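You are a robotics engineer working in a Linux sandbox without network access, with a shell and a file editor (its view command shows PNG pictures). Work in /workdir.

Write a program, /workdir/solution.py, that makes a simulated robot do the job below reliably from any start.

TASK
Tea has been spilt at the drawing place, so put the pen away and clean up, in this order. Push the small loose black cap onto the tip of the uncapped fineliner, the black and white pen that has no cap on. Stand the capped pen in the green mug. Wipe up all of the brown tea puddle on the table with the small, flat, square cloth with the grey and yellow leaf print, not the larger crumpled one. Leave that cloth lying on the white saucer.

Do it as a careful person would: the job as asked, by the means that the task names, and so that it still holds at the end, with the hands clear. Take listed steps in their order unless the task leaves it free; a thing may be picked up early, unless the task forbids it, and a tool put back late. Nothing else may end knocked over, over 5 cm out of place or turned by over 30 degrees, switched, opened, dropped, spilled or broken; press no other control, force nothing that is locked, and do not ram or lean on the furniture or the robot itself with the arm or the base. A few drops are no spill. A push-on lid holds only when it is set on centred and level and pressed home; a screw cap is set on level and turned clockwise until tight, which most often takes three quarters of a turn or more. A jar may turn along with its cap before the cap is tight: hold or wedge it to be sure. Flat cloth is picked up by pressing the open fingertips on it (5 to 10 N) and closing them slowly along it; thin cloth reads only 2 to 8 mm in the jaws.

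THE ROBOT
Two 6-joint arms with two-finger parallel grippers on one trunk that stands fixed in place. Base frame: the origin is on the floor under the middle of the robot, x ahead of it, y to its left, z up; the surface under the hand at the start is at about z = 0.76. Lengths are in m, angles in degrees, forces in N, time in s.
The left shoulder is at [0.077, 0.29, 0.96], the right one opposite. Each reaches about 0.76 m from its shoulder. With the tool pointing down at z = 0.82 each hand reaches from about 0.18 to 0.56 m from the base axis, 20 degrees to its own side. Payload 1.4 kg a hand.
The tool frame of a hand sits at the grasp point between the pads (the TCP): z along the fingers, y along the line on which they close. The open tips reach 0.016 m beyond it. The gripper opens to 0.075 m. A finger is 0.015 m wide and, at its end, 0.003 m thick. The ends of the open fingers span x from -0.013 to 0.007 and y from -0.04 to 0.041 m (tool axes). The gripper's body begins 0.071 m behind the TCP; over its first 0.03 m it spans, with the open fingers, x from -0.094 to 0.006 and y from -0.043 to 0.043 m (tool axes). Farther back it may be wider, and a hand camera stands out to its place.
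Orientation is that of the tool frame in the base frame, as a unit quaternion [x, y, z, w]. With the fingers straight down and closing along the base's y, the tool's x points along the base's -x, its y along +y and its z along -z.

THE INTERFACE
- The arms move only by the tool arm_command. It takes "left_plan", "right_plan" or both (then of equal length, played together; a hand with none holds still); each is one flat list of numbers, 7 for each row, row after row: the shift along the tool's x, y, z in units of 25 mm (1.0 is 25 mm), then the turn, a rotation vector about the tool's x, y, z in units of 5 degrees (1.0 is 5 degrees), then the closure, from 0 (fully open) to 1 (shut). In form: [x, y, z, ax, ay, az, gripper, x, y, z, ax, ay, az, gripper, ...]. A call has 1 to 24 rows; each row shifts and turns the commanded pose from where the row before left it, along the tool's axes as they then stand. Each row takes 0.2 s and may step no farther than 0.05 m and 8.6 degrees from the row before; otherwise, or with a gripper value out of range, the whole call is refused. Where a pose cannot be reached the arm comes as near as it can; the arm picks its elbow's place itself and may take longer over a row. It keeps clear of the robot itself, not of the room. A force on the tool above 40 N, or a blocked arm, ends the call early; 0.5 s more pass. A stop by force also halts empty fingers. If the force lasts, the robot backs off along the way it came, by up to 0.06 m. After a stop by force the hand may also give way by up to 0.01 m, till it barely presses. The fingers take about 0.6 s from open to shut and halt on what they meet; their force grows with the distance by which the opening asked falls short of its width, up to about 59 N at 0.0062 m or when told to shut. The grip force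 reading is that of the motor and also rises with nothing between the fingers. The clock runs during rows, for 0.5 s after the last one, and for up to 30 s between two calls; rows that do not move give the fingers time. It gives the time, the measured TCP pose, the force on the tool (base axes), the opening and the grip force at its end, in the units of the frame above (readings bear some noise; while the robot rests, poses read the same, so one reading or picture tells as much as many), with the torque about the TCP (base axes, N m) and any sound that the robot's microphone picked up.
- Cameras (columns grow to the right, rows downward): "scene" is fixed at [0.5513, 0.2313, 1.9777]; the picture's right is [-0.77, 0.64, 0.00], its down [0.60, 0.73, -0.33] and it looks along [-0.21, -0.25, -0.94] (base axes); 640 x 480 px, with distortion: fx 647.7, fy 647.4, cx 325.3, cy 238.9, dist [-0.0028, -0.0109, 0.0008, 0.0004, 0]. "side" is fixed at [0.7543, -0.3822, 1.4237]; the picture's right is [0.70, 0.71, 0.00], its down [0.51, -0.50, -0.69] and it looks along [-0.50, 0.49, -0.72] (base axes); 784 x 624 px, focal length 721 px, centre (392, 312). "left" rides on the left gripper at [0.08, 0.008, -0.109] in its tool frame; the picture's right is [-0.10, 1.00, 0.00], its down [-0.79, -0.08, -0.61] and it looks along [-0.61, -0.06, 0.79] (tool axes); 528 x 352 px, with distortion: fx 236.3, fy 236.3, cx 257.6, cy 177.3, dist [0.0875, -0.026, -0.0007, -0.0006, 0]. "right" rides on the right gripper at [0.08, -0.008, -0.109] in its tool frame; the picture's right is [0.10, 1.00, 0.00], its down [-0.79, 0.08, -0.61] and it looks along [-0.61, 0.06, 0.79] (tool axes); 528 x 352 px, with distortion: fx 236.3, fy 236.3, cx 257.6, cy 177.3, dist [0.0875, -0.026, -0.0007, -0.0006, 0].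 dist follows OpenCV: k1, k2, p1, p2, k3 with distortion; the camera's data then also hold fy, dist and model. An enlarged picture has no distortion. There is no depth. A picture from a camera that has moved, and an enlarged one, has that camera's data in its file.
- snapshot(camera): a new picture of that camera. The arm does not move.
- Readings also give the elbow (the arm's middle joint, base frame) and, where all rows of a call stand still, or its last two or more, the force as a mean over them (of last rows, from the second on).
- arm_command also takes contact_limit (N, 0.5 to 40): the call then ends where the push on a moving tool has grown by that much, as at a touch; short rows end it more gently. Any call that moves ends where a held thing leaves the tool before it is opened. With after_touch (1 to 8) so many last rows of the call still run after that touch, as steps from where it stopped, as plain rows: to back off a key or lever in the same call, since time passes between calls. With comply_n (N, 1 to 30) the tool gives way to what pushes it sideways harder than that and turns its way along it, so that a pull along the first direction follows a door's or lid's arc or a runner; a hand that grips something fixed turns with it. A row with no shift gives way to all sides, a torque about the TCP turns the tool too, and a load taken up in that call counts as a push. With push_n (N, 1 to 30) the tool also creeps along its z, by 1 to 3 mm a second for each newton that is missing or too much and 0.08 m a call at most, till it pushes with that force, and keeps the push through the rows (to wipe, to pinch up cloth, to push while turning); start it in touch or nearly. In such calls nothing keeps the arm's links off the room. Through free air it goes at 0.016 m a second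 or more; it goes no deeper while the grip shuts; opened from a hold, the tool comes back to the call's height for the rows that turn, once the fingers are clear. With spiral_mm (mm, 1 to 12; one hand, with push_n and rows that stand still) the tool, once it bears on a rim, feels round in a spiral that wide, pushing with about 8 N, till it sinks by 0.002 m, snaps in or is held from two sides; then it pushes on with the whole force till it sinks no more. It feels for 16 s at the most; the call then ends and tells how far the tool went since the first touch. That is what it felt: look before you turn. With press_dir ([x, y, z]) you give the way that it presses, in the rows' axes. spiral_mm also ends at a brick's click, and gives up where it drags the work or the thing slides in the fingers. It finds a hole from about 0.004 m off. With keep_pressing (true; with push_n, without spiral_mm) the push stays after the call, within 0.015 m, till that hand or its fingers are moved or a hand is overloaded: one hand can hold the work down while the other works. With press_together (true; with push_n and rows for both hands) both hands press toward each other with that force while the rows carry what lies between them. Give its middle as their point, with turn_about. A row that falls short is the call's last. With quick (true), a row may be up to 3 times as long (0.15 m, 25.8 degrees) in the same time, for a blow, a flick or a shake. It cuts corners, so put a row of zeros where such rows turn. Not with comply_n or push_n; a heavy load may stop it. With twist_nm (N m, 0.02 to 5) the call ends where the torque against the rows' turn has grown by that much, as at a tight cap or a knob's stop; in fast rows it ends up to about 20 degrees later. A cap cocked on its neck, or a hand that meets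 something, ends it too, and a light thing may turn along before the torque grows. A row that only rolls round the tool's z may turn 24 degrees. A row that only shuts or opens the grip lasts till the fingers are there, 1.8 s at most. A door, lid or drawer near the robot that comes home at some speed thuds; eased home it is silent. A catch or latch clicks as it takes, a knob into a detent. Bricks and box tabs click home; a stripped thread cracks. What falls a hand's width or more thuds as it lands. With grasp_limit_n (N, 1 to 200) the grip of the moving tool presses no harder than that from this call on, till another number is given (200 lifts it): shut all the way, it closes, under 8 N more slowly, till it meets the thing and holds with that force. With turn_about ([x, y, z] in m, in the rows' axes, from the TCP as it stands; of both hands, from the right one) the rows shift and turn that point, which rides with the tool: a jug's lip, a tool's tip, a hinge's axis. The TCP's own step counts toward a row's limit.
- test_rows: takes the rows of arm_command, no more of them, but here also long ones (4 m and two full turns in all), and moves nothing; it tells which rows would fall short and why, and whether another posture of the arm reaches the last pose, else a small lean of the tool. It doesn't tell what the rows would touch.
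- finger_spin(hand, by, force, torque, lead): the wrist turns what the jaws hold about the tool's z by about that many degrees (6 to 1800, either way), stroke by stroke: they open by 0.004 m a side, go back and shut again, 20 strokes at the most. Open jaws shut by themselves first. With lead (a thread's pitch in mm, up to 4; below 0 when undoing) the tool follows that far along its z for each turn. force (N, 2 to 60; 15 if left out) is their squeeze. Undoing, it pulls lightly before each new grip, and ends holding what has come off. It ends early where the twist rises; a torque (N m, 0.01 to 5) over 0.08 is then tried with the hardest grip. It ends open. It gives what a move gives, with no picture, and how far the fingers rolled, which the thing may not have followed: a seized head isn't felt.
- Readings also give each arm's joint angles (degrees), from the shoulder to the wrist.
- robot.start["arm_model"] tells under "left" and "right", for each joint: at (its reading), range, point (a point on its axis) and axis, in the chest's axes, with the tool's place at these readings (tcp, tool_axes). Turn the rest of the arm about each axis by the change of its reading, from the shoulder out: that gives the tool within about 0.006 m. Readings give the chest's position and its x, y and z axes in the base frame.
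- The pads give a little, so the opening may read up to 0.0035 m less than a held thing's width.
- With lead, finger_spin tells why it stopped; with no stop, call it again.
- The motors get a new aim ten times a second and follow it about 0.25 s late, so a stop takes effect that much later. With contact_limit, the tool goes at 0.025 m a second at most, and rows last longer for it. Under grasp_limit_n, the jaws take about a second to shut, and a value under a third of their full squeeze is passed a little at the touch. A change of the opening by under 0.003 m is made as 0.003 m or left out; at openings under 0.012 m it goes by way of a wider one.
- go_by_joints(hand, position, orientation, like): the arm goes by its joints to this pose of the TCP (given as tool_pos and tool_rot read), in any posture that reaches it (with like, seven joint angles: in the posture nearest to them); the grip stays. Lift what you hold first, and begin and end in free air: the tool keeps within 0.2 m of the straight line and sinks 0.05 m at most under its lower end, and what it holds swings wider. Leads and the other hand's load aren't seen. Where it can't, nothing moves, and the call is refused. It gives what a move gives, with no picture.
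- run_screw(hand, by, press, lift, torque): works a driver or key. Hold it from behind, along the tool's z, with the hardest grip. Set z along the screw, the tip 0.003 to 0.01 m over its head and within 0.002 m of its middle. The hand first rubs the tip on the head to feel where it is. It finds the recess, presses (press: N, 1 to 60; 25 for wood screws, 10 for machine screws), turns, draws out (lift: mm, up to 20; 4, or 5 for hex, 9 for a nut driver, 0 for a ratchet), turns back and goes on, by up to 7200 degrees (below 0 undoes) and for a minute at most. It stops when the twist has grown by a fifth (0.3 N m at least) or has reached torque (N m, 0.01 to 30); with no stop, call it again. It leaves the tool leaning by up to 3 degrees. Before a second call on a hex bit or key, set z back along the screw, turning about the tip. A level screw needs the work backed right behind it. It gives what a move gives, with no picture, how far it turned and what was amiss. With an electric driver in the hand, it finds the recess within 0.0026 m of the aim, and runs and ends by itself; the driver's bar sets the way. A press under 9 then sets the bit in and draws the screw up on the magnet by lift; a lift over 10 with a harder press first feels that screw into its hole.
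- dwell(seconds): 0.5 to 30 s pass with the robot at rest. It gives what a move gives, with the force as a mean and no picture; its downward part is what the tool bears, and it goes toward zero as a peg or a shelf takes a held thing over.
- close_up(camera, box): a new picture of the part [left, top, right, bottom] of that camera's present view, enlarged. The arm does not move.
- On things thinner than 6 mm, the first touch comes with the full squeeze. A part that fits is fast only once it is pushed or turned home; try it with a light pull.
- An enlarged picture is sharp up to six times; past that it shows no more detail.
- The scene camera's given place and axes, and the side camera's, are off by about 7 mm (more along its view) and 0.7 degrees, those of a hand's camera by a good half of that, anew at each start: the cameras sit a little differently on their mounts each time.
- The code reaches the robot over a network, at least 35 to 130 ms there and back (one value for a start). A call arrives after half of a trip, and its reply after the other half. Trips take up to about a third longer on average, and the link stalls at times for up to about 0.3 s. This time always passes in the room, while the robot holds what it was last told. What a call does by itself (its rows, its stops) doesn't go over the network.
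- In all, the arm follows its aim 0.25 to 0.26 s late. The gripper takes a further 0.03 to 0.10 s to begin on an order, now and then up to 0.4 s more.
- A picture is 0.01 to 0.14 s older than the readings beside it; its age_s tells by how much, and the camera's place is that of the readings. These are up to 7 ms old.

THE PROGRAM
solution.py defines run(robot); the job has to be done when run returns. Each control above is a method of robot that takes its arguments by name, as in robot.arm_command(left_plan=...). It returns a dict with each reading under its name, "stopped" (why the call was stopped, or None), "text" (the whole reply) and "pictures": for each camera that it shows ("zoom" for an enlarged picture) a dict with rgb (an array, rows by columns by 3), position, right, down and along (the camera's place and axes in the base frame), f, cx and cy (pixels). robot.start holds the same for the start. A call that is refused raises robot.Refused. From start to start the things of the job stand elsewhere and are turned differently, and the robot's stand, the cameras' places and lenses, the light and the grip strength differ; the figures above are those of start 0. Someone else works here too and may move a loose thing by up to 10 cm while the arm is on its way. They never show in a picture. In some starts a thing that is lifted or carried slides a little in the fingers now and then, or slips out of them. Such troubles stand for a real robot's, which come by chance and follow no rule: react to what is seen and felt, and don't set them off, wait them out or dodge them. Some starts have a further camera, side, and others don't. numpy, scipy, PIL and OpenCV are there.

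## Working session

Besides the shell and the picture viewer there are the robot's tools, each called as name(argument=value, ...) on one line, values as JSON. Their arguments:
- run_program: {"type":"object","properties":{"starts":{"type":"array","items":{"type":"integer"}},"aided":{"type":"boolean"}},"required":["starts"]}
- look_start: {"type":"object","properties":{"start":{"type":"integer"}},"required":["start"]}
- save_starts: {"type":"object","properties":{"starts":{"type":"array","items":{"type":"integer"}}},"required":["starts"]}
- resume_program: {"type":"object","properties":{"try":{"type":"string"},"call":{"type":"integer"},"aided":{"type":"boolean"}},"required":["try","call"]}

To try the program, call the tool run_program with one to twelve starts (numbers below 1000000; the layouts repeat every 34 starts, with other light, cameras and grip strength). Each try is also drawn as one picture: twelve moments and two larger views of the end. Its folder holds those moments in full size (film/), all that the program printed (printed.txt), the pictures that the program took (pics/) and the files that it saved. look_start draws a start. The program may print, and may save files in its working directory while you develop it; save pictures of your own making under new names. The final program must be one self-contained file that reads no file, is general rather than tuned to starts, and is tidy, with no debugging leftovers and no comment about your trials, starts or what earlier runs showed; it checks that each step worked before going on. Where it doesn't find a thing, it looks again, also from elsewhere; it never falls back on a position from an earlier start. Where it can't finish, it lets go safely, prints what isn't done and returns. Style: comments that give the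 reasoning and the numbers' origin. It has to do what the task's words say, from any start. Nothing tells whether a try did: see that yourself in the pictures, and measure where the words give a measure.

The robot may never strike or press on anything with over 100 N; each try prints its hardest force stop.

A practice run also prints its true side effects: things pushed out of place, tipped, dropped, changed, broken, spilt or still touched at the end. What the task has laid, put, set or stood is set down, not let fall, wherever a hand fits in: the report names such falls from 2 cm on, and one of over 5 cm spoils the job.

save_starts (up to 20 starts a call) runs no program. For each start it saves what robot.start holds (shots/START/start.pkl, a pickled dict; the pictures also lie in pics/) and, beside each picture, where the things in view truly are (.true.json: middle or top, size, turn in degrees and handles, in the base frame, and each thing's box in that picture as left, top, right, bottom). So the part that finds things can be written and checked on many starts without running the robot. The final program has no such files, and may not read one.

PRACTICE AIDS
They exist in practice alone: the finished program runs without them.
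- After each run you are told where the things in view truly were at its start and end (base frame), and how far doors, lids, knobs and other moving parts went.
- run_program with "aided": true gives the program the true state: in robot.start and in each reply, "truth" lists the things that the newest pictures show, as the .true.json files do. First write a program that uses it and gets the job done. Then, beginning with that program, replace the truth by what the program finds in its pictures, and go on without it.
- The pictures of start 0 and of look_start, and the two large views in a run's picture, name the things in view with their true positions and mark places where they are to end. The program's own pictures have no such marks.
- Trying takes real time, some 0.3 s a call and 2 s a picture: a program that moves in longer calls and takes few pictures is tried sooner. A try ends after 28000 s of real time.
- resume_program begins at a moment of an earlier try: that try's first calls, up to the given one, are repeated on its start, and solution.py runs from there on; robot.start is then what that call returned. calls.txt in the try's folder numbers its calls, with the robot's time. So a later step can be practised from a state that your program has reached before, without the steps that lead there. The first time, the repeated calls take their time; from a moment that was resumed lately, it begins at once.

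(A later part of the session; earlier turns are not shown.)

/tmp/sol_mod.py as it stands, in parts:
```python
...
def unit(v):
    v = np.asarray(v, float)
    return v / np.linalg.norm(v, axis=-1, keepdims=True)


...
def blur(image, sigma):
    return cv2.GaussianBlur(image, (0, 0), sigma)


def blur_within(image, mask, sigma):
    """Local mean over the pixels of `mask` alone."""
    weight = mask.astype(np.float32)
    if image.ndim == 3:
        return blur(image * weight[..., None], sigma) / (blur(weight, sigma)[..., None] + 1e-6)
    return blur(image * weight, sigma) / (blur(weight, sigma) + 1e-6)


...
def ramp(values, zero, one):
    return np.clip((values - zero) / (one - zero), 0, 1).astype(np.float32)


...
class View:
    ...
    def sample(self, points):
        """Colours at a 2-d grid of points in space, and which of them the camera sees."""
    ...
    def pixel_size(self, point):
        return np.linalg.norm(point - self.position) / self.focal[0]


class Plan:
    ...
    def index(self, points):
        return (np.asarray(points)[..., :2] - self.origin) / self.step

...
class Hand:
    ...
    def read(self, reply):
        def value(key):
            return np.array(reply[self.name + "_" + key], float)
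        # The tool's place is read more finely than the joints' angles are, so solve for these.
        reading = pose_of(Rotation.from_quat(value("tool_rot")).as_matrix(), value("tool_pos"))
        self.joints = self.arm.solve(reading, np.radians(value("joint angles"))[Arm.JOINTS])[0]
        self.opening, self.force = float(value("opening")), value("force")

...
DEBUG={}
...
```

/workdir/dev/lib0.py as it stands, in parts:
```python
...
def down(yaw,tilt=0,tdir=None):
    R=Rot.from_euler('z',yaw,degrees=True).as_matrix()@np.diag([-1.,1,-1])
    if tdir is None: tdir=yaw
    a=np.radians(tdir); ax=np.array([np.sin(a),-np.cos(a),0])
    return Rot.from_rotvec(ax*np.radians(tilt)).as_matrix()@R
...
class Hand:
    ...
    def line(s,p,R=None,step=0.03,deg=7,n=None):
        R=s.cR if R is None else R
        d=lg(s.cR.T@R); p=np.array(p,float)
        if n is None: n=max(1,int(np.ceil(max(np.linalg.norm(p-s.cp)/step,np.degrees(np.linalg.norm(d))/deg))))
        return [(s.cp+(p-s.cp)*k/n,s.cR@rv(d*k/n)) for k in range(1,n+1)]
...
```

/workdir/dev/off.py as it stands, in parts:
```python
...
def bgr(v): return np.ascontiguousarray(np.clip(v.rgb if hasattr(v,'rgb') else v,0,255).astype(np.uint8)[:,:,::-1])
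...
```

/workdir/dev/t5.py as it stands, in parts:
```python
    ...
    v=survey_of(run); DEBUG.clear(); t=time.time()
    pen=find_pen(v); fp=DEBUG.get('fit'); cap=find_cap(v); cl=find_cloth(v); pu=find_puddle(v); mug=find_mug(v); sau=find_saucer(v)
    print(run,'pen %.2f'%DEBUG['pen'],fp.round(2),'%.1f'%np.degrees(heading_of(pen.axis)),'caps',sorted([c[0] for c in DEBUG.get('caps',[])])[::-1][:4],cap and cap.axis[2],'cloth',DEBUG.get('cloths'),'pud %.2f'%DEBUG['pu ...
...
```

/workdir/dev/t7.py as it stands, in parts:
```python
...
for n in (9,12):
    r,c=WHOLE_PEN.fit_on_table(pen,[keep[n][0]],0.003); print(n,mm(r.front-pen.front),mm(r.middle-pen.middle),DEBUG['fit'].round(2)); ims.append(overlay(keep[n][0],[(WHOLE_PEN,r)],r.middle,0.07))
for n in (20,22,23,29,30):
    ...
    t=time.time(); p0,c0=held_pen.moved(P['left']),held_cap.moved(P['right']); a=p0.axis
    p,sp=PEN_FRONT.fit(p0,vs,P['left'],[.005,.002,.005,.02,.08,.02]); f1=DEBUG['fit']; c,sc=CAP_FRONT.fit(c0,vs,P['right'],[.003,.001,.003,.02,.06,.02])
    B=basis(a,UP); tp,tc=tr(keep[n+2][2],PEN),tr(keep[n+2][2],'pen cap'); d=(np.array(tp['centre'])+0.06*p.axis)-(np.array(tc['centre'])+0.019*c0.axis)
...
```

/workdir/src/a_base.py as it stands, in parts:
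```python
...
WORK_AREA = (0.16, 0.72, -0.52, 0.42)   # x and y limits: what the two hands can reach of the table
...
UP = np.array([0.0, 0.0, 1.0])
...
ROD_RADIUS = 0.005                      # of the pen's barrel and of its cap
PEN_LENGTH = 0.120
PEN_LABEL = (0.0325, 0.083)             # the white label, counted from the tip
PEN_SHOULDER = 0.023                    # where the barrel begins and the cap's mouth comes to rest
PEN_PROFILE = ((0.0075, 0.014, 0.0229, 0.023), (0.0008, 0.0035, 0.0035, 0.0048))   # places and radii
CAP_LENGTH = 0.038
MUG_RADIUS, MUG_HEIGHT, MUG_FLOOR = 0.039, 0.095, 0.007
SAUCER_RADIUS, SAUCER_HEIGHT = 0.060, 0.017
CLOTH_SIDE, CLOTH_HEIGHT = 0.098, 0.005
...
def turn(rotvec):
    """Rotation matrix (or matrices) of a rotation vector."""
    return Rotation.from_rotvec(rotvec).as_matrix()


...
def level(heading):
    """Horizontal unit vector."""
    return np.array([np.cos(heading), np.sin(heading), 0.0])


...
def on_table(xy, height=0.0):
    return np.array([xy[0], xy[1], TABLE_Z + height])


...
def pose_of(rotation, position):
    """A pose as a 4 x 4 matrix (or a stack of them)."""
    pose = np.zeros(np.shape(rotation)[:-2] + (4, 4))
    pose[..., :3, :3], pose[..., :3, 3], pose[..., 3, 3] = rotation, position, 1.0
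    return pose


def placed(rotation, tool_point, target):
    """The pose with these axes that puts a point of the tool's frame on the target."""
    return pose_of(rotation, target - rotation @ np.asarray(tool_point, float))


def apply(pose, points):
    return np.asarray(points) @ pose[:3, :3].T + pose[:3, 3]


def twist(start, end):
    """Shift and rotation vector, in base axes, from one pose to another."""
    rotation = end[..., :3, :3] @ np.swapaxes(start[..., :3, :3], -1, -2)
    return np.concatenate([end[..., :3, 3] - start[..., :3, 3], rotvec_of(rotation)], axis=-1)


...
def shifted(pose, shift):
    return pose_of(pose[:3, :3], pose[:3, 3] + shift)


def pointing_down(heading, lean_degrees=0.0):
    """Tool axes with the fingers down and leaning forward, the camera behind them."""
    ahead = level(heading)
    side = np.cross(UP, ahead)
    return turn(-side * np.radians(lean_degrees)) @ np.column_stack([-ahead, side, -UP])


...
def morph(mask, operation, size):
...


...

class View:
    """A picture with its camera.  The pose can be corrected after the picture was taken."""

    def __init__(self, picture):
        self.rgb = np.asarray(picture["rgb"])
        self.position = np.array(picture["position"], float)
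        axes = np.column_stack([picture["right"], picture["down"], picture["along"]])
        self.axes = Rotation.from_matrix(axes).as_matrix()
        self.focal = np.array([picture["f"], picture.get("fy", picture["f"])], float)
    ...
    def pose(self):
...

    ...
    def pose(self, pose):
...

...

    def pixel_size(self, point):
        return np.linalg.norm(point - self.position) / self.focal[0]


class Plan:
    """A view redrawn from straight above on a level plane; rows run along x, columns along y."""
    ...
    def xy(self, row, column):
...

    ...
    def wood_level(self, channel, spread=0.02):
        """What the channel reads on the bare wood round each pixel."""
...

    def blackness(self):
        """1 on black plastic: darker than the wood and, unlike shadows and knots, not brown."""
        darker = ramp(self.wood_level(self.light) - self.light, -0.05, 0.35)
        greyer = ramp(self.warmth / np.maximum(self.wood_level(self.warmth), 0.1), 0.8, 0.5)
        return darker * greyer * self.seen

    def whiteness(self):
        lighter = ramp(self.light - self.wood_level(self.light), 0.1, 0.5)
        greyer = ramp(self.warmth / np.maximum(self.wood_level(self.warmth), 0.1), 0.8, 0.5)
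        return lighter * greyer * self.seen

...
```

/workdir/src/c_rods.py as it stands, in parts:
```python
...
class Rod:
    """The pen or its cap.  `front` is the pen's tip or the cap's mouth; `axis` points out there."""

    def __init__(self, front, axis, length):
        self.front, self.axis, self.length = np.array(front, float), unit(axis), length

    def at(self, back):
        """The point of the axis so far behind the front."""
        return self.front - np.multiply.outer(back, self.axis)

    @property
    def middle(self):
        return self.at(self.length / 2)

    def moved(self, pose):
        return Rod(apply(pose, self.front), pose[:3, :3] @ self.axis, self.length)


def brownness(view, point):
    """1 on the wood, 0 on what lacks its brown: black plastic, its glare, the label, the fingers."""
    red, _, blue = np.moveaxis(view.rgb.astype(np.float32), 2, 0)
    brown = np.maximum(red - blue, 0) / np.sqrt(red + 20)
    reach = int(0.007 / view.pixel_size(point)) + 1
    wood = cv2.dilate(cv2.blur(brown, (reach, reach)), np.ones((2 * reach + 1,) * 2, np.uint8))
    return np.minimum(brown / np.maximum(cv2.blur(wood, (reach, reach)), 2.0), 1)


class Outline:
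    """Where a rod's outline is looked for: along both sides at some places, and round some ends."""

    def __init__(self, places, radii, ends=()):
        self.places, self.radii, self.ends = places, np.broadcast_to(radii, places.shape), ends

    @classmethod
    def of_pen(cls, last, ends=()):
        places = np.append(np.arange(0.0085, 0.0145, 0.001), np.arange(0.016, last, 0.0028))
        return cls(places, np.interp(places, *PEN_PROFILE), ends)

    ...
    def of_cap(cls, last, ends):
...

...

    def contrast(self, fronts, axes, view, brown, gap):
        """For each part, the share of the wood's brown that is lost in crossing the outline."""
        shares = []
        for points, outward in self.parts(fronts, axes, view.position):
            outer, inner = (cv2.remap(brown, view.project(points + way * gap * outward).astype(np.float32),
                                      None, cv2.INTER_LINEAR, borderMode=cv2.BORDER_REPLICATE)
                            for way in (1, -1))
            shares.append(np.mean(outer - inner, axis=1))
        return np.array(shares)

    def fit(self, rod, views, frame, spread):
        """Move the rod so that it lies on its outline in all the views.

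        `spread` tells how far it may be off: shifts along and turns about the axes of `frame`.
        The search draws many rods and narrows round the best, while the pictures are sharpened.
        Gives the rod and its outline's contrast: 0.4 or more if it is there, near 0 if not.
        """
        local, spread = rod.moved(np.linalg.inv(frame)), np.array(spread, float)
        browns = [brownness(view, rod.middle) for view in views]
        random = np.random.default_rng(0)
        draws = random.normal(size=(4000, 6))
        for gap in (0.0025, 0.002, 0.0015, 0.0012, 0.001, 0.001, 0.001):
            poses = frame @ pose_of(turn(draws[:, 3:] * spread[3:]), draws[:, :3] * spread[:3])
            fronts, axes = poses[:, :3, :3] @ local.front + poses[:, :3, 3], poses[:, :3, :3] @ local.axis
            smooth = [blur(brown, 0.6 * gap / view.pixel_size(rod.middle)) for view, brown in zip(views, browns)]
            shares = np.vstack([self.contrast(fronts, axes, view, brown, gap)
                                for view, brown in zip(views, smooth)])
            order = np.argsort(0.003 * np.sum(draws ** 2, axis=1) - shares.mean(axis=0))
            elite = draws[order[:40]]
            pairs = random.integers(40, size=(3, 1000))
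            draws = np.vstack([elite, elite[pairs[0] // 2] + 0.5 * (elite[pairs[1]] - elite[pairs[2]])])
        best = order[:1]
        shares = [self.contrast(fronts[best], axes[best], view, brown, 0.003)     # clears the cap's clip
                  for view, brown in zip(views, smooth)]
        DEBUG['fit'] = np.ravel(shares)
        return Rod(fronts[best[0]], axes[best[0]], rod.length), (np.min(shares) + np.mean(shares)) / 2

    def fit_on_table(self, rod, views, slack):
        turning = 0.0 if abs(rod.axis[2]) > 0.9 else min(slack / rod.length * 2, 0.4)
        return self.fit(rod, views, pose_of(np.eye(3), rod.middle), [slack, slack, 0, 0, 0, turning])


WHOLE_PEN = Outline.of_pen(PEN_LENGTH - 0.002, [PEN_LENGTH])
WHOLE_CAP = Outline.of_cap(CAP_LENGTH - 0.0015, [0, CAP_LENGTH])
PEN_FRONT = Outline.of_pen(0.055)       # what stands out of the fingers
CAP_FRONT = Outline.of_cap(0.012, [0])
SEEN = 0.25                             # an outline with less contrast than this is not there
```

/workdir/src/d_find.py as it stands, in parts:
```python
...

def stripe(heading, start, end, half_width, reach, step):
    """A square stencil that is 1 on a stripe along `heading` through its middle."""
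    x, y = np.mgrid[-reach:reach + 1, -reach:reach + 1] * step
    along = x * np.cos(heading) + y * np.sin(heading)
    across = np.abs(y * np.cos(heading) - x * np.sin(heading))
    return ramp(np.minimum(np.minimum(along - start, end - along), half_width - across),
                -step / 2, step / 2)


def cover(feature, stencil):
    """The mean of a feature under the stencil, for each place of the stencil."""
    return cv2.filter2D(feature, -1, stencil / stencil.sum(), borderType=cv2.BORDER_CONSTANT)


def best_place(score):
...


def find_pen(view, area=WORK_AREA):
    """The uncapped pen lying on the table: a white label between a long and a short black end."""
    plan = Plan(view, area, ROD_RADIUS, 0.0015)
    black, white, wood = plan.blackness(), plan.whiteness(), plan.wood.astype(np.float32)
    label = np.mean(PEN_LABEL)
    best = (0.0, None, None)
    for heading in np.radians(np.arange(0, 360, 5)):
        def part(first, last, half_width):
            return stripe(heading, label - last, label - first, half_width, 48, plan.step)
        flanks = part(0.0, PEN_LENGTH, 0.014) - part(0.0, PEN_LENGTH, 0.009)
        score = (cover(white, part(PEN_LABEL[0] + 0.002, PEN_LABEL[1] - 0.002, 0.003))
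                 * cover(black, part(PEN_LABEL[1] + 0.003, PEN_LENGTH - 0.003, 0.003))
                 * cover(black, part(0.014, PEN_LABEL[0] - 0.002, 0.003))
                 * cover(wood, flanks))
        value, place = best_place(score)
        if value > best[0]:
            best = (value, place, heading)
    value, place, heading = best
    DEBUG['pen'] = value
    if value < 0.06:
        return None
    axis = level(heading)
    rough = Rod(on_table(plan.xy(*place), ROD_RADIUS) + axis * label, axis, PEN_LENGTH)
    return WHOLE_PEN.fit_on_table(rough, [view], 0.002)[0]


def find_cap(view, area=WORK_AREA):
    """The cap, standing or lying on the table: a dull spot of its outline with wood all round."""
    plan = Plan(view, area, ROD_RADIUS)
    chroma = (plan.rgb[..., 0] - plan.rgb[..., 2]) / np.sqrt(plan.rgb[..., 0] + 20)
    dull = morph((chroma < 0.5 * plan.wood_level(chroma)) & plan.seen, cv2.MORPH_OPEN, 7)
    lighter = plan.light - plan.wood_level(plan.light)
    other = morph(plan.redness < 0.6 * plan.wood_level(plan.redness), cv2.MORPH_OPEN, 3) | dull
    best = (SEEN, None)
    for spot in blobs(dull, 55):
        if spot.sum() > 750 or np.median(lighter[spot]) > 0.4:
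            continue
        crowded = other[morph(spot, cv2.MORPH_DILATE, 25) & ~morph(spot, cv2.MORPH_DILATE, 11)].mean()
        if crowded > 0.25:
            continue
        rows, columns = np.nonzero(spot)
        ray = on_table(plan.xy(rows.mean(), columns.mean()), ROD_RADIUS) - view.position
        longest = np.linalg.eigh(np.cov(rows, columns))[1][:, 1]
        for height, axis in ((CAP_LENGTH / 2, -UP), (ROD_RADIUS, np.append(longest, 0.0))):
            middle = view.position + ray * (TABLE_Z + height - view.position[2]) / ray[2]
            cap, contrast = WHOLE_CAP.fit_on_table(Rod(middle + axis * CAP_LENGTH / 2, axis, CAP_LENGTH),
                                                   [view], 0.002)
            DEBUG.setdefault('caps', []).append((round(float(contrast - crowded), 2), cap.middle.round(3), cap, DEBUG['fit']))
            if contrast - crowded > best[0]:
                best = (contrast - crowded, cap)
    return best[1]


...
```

View /workdir/v/a.png

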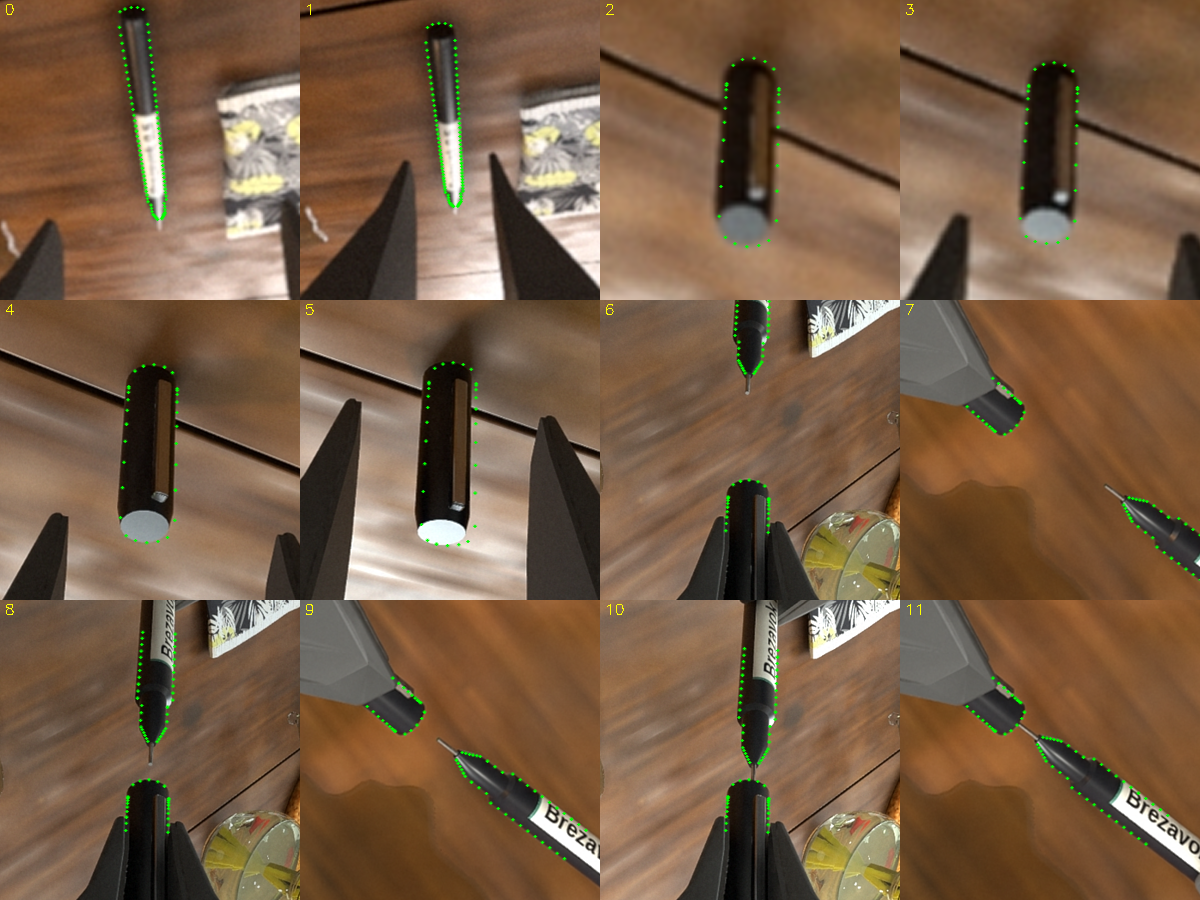

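```bash
cd /workdir; python3 - <<'E'
s=open('/workdir/src/c_rods.py').read()
a=s.index('def brownness'); b=s.index('class Outline:')
s=s[:a]+'''def woodiness(view, point):
    """1 on the wood round the point; 0 on what is far darker or lacks its brown, as the label does."""
    red, _, blue = np.moveaxis(view.rgb.astype(np.float32), 2, 0)
    brown = np.maximum(red - blue, 0) / np.sqrt(red + 20)
    reach = int(0.007 / view.pixel_size(point)) + 1
    most = cv2.dilate(cv2.blur(brown, (reach, reach)), np.ones((2 * reach + 1,) * 2, np.uint8))
    brown = np.minimum(brown / np.maximum(0.8 * cv2.blur(most, (reach, reach)), 1.5), 1)
    usual = blur_within(red, brown ** 3, reach)
    return np.minimum(brown, ramp(red / (usual + 1), 0.25, 0.9))


'''+s[b:]
s=s.replace('brownness(','woodiness(').replace('browns','woods').replace("view, brown, gap","view, wood, gap").replace("cv2.remap(brown,","cv2.remap(wood,").replace("blur(brown, 0.6","blur(wood, 0.6").replace("for view, brown in","for view, wood in").replace("view, brown, 0.003","view, wood, 0.003")
s=s.replace("the share of the wood's brown that is lost in crossing the outline","how much more like wood it is `gap` outside the outline than inside")
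s=s.replace("(0.0025, 0.002, 0.0015, 0.0012, 0.001, 0.001, 0.001)","(0.0025, 0.002, 0.0015, 0.0012, 0.001, 0.0008, 0.0007, 0.0007)")
s=s.replace("Outline.of_cap(0.012, [0])","Outline.of_cap(0.010, [0])")
open('/workdir/src/c_rods.py','w').write(s)
E
cat >> dev/t7.py <<'E'
v=vs[1]; w=woodiness(v,c.front); out=[]
for rod in (p,c):
    nrm=unit(np.cross(rod.axis,rod.front-v.position))
    s,t=np.meshgrid(np.arange(-0.004,0.036,0.0001),np.arange(-0.008,0.008,0.0001))
    im=bgr(v.sample(rod.front-s[...,None]*rod.axis+t[...,None]*nrm)[0]*1.5)
    for k in range(40,400,50): cv2.line(im,(k,0),(k,12),(255,255,0),1)
    for k in (30,80,130): cv2.line(im,(0,k),(400,k),(255,255,0),1) if k==80 else [cv2.circle(im,(x,k),1,(0,255,0)) for x in range(0,400,10)]
    out.append(cv2.resize(im,None,fx=1.5,fy=1.5))
a=cv2.imread('/workdir/v/a.png'); cv2.imwrite('/workdir/v/a.png',np.vstack([a[300:],np.hstack(out)]))
E
python3 dev/t7.py;  python3 dev/t5.py 008_start{0,5,11,15} | cut -c1-90; python3 dev/t7.py >/dev/null
```

```text
9 [ 0.3 -0.2  0. ] [ 0.3 -0.3  0. ] [0.45 0.8  0.79]
12 [ 0.4 -0.4  0. ] [ 0.4 -0.5  0. ] [0.38 0.81 0.89]
20 [-0.4 -0.5  0. ] [0.31 0.91 0.68 0.91]
22 [-0.3 -0.4  0. ] [0.27 0.87 0.69 0.92]
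23 [-0.3 -0.5  0. ] [0.17 0.86 0.62 0.98]
29 [-0.  -0.4  0. ] [0.41 0.85 0.49 0.97]
30 [-0.6 -0.4  0. ] [0.29 0.81 0.48 0.99]
seen [-34.1  -0.7   1.7] true [-35.8  -2.1   1.6] kin [-35.9  -1.3   1.5] turned [-0.  -0.3 -0.4] [ 0.1 -0.6 -1.7] [0.9  0.89 0.87 0.91] [0.59 0.96 0.91 0.99 0.99 0.98] 0.2s
seen [-9.   0.3  0. ] true [-10.6  -1.   -0.1] kin [-10.6   0.4  -0.5] turned [-0.  -0.8 -0.5] [ 0.1 -0.7 -1.8] [0.87 0.9  0.87 0.92] [0.61 0.96 0.89 0.99 0.99 0.99] 0.2s
seen [-2.3  0.9 -1. ] true [-4.4 -0.8 -1.4] kin [-3.8  1.3 -1.6] turned [-0.  -0.7 -0.3] [ 0.1 -0.5 -1.6] [0.89 0.86 0.87 0.92] [0.58 0.96 0.82 0.99 0.99 0.93] 0.2s
seen [-1.3  1.1  0.1] true [-3.2 -0.4 -0.2] kin [-2.9  1.3 -0.5] turned [-0.  -0.7 -0.4] [ 0.1 -0.8 -2.5] [0.89 0.87 0.86 0.91] [0.6  0.97 0.81 0.99 0.99 0.93] 0.2s
008_start0 pen 0.31 [0.74 0.74 0.85] -8.8 caps [0.53, 0.09] -1.0 cloth [(9683, 0.18, 0.14)
008_start5 pen 0.20 [0.79 0.76 0.84] -8.4 caps [0.43, 0.25, 0.15, -0.02] -1.0 cloth [(9414
008_start11 pen 0.43 [0.53 0.56 0.74] -8.4 caps [0.4, 0.11] -1.0 cloth [(7920, 0.13, 0.15)
008_start15 pen 0.26 [0.7  0.84 0.88] -8.5 caps [0.48, 0.17, 0.17, 0.14] -1.0 cloth [(9467
```

View /workdir/v/a.png

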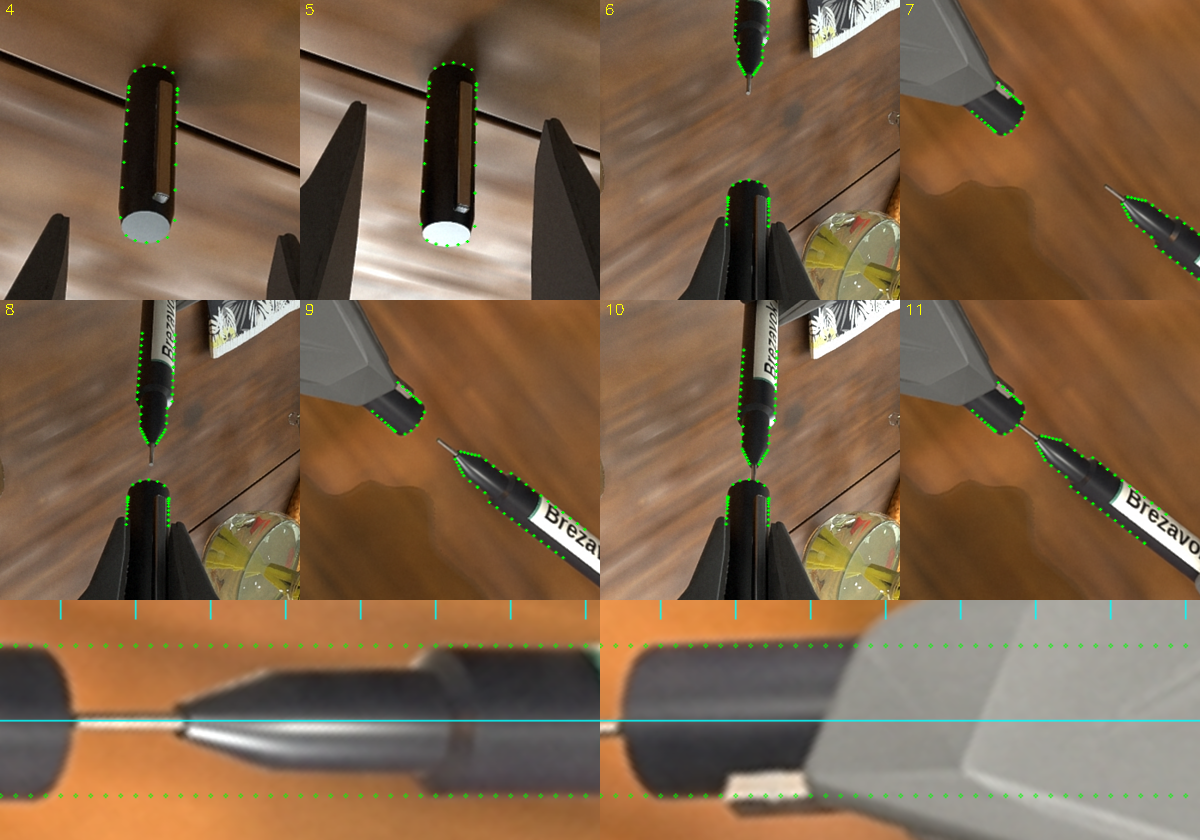

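```bash
cd /workdir; python3 - <<'E'
s=open('src/a_base.py').read()
s=s.replace("PEN_PROFILE = ((0.0075, 0.014, 0.0229, 0.023), (0.0008, 0.0035, 0.0035, 0.0048))","PEN_PROFILE = ((0.008, 0.0147, 0.0235, 0.0245), (0.0008, 0.0036, 0.0036, 0.0049))")
s=s.replace("PEN_LABEL = (0.0325, 0.083)             # the white label, counted from the tip\n","")
s=s.replace("CAP_LENGTH = 0.038\n","CAP_LENGTH = 0.038\nCAPPED_LENGTH = PEN_LENGTH + CAP_LENGTH - PEN_SHOULDER\n")
s=s.replace('''def pointing_down(heading, lean_degrees=0.0):
    """Tool axes with the fingers down and leaning forward, the camera behind them."""
    ahead = level(heading)
    side = np.cross(UP, ahead)
    return turn(-side * np.radians(lean_degrees)) @ np.column_stack([-ahead, side, -UP])
''','''def between(start, end, parts, tool_point=(0.0, 0.0, 0.0)):
    """Poses at these parts of the way, with a point of the tool's frame going straight."""
    parts = np.asarray(parts)[:, None]
    first, last = apply(start, tool_point), apply(end, tool_point)
    return placed(turn(parts * twist(start, end)[3:]) @ start[:3, :3], tool_point, first + parts * (last - first))


def pointing_down(heading, lean_degrees=0.0):
    """Tool axes with the fingers down and leaning forward, the camera behind them."""
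    ahead = level(heading)
    side = np.cross(UP, ahead)
    upright = np.stack([-ahead, side, np.cross(side, ahead)], axis=-1)
    return turn(-side * np.radians(lean_degrees)[..., None]) @ upright
''')
s=s.replace("return np.array([np.cos(heading), np.sin(heading), 0.0])","return np.stack([np.cos(heading), np.sin(heading), 0.0 * heading], axis=-1)")
s=s.replace("    return pose_of(pose[:3, :3], pose[:3, 3] + shift)","    return pose_of(pose[..., :3, :3], pose[..., :3, 3] + shift)")
a=s.index("    def blackness(self):"); b=s.index("    def whiteness")
s=s[:a]+'''    def dullness(self):
        """1 on black, grey and white things; shadows and knots keep more of the wood's brown."""
        brown = brownness(self.rgb)
        return ramp(brown / np.maximum(self.wood_level(brown), 1), 0.65, 0.35) * self.seen

'''+s[b:]
s=s.replace('''class View:''','''def brownness(rgb):
    red, _, blue = np.moveaxis(rgb.astype(np.float32), -1, 0)
    return np.maximum(red - blue, 0) / np.sqrt(red + 20)


class View:''')
s=s.replace('''    def pixel_size(self, point):''','''    def shows_wood(self, points):
        """Which of the points have bare wood behind them: nothing can be at such a point."""
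        def redness(rgb):
            return np.log((rgb[..., 0] + 8.0) / (rgb[..., 1] + 8.0))
        smooth = copy.copy(self)
        smooth.rgb = blur(self.rgb.astype(np.float32), 1.0)
        colours, seen = smooth.sample(points[None])
        usual = max(np.percentile(redness(smooth.rgb[::4, ::4]), 75), 0.2)
        return (seen & (redness(colours) > 0.7 * usual) & (colours[..., 0] > 50))[0]

    def pixel_size(self, point):''')
open('src/a_base.py','w').write(s)

s=open('src/c_rods.py').read()
s=s.replace('''    red, _, blue = np.moveaxis(view.rgb.astype(np.float32), 2, 0)
    brown = np.maximum(red - blue, 0) / np.sqrt(red + 20)
''','''    red, brown = view.rgb[..., 0].astype(np.float32), brownness(view.rgb)
''')
s=s.replace("np.arange(0.0085, 0.0145, 0.001)","np.arange(0.009, 0.0149, 0.001)")
s=s.replace('''        `spread` tells how far it may be off: shifts along and turns about the axes of `frame`.
''','''        `spread` tells how far it is likely off: shifts along and turns about the axes of `frame`.
        Now and then it is off by far more, so the draws and their penalty have long tails.
''')
s=s.replace("draws = random.normal(size=(4000, 6))","draws = random.normal(size=(6000, 6)) * random.choice([1, 2, 4], size=(6000, 6))")
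s=s.replace("order = np.argsort(0.003 * np.sum(draws ** 2, axis=1) - shares.mean(axis=0))","order = np.argsort(0.008 * np.log1p(draws ** 2).sum(axis=1) - shares.mean(axis=0))")
s=s.replace("turning = 0.0 if abs(rod.axis[2]) > 0.9 else min(slack / rod.length * 2, 0.4)","turning = 0.0 if rod.stands else 2 * slack / rod.length")
s=s.replace('''    def moved(self, pose):''','''    @property
    def stands(self):
        return abs(self.axis[2]) > 0.9

    def reversed(self):
        return Rod(self.at(self.length), -self.axis, self.length)

    def moved(self, pose):''')
s=s.replace("PEN_FRONT = ","CAPPED_PEN = Outline(np.linspace(0.002, CAPPED_LENGTH - 0.002, 40), ROD_RADIUS, [0, CAPPED_LENGTH])\nPEN_FRONT = ")
open('src/c_rods.py','w').write(s)

s=open('src/d_find.py').read()
a=s.index('def find_pen'); b=s.index('def find_cap')
s=s[:a]+'''def find_long_rod(view, area, outline, length):
    """A pen lying on the table: a dull stripe with wood on both sides.  Its label may face down."""
    plan = Plan(view, area, ROD_RADIUS, 0.0015)
    dull = plan.dullness()
    wood = (1 - dull) * plan.seen
    best = (0.0, None, None)
    for heading in np.radians(np.arange(0, 180, 4)):
        def part(half_length, half_width):
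            return stripe(heading, half_length, half_width, plan.step)
        flanks = part(length / 2 + 0.01, 0.013) - part(length / 2 + 0.003, 0.007)
        score, place = best_place(cover(dull, part(length / 2 - 0.006, 0.003)) * cover(wood, flanks) ** 2)
        if score > best[0]:
            best = (score, place, heading)
    score, place, heading = best
    DEBUG['pen'] = score
    if score < 0.4:
        return None
    rod = Rod(on_table(plan.xy(*place), ROD_RADIUS) + level(heading) * length / 2, level(heading), length)
    fits = [outline.fit_on_table(way, [view], 0.002) for way in (rod, rod.reversed())]
    DEBUG['ways'] = [round(float(f[1]), 2) for f in fits]
    rod, contrast = max(fits, key=lambda fit: fit[1])
    return rod if contrast > SEEN else None


def find_pen(view, area=WORK_AREA):
    return find_long_rod(view, area, WHOLE_PEN, PEN_LENGTH)


def find_capped_pen(view, area=WORK_AREA):
    return find_long_rod(view, area, CAPPED_PEN, CAPPED_LENGTH)


'''+s[b:]
a=s.index('def stripe'); b=s.index('def cover')
s=s[:a]+'''def stripe(heading, half_length, half_width, step):
    """A square stencil that is 1 on a stripe along `heading` through its middle."""
    x, y = np.mgrid[-54:55, -54:55] * step
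    along = np.abs(x * np.cos(heading) + y * np.sin(heading))
    across = np.abs(y * np.cos(heading) - x * np.sin(heading))
    return ramp(np.minimum(half_length - along, half_width - across), -step / 2, step / 2)


'''+s[b:]
s=s.replace('''    chroma = (plan.rgb[..., 0] - plan.rgb[..., 2]) / np.sqrt(plan.rgb[..., 0] + 20)
    dull = morph((chroma < 0.5 * plan.wood_level(chroma)) & plan.seen, cv2.MORPH_OPEN, 7)
''','''    dull = morph(plan.dullness() > 0.5, cv2.MORPH_OPEN, 7)
''').replace("[view], 0.002)\n            DEBUG.set","[view], 0.001)\n            DEBUG.set")
open('src/d_find.py','w').write(s)
E
sed -i "s/fp=DEBUG.get('fit')/fp=np.array(DEBUG.get('ways'))/" dev/t5.py; python3 dev/t5.py 008_start{0,5,11,15} | cut -c1-100
sed -i 's/\[.005,.002,.005,.02,.08,.02\]/[.002,.0015,.002,.01,.025,.01]/; s/\[.003,.001,.003,.02,.06,.02\]/[.001,.0007,.001,.01,.02,.01]/; s/,0.003); print/,0.0015); print/' dev/t7.py; python3 dev/t7.py | cut -c1-150
```

```text
008_start0 pen 0.98 [0.44 0.76] -8.9 caps [0.53, 0.24] -1.0 cloth [(9683, 0.18, 0.14)] pud 0.18 mug 
008_start5 pen 0.98 [0.47 0.78] -8.4 caps [0.46, 0.22, 0.15, -0.04] -1.0 cloth [(9414, 0.16, 0.17)] 
008_start11 pen 0.94 [0.39 0.57] -8.4 caps [0.4, 0.22] -1.0 cloth [(7920, 0.13, 0.15)] pud 0.17 mug 
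008_start15 pen 0.98 [0.52 0.76] -8.5 caps [0.48, 0.17, 0.17, 0.16] -1.0 cloth [(9467, 0.17, 0.15)] 
9 [ 0.4 -0.2  0. ] [ 0.4 -0.3  0. ] [0.45 0.8  0.78]
12 [ 0.4 -0.7  0. ] [ 0.4 -0.7  0. ] [0.37 0.8  0.89]
20 [-0.3 -0.3  0. ] [0.3  0.91 0.68 0.9 ]
22 [-0.3 -0.3  0. ] [0.27 0.87 0.69 0.92]
23 [-0.2 -0.4  0. ] [0.18 0.86 0.61 0.98]
29 [ 0.2 -0.1  0. ] [0.37 0.85 0.47 0.97]
30 [-0.3 -0.2  0. ] [0.28 0.81 0.45 0.99]
seen [-33.7  -0.8   1.5] true [-35.8  -2.1   1.6] kin [-36.   -1.2   1.6] turned [-0.  -0.4 -0.4] [ 0.  -0.2 -0.4] [0.91 0.89 0.88 0.91] [0.58 0.96 0.
seen [-8.7  0.2 -0.1] true [-10.6  -0.9   0. ] kin [-10.6   0.5  -0.5] turned [-0.  -0.7 -0.4] [ 0.  -0.2 -0.3] [0.89 0.9  0.88 0.92] [0.61 0.96 0.89 
seen [-2.   0.9 -1.1] true [-4.4 -0.7 -1.5] kin [-3.9  1.3 -1.5] turned [-0.  -0.6 -0.3] [ 0.  -0.2 -0.4] [0.91 0.86 0.87 0.92] [0.56 0.95 0.82 0.99 0
seen [-1.   1.1 -0.1] true [-3.2 -0.3 -0.2] kin [-2.9  1.3 -0.4] turned [-0.  -0.6 -0.3] [ 0.  -0.3 -0.6] [0.91 0.87 0.87 0.92] [0.58 0.95 0.81 0.99 0
```

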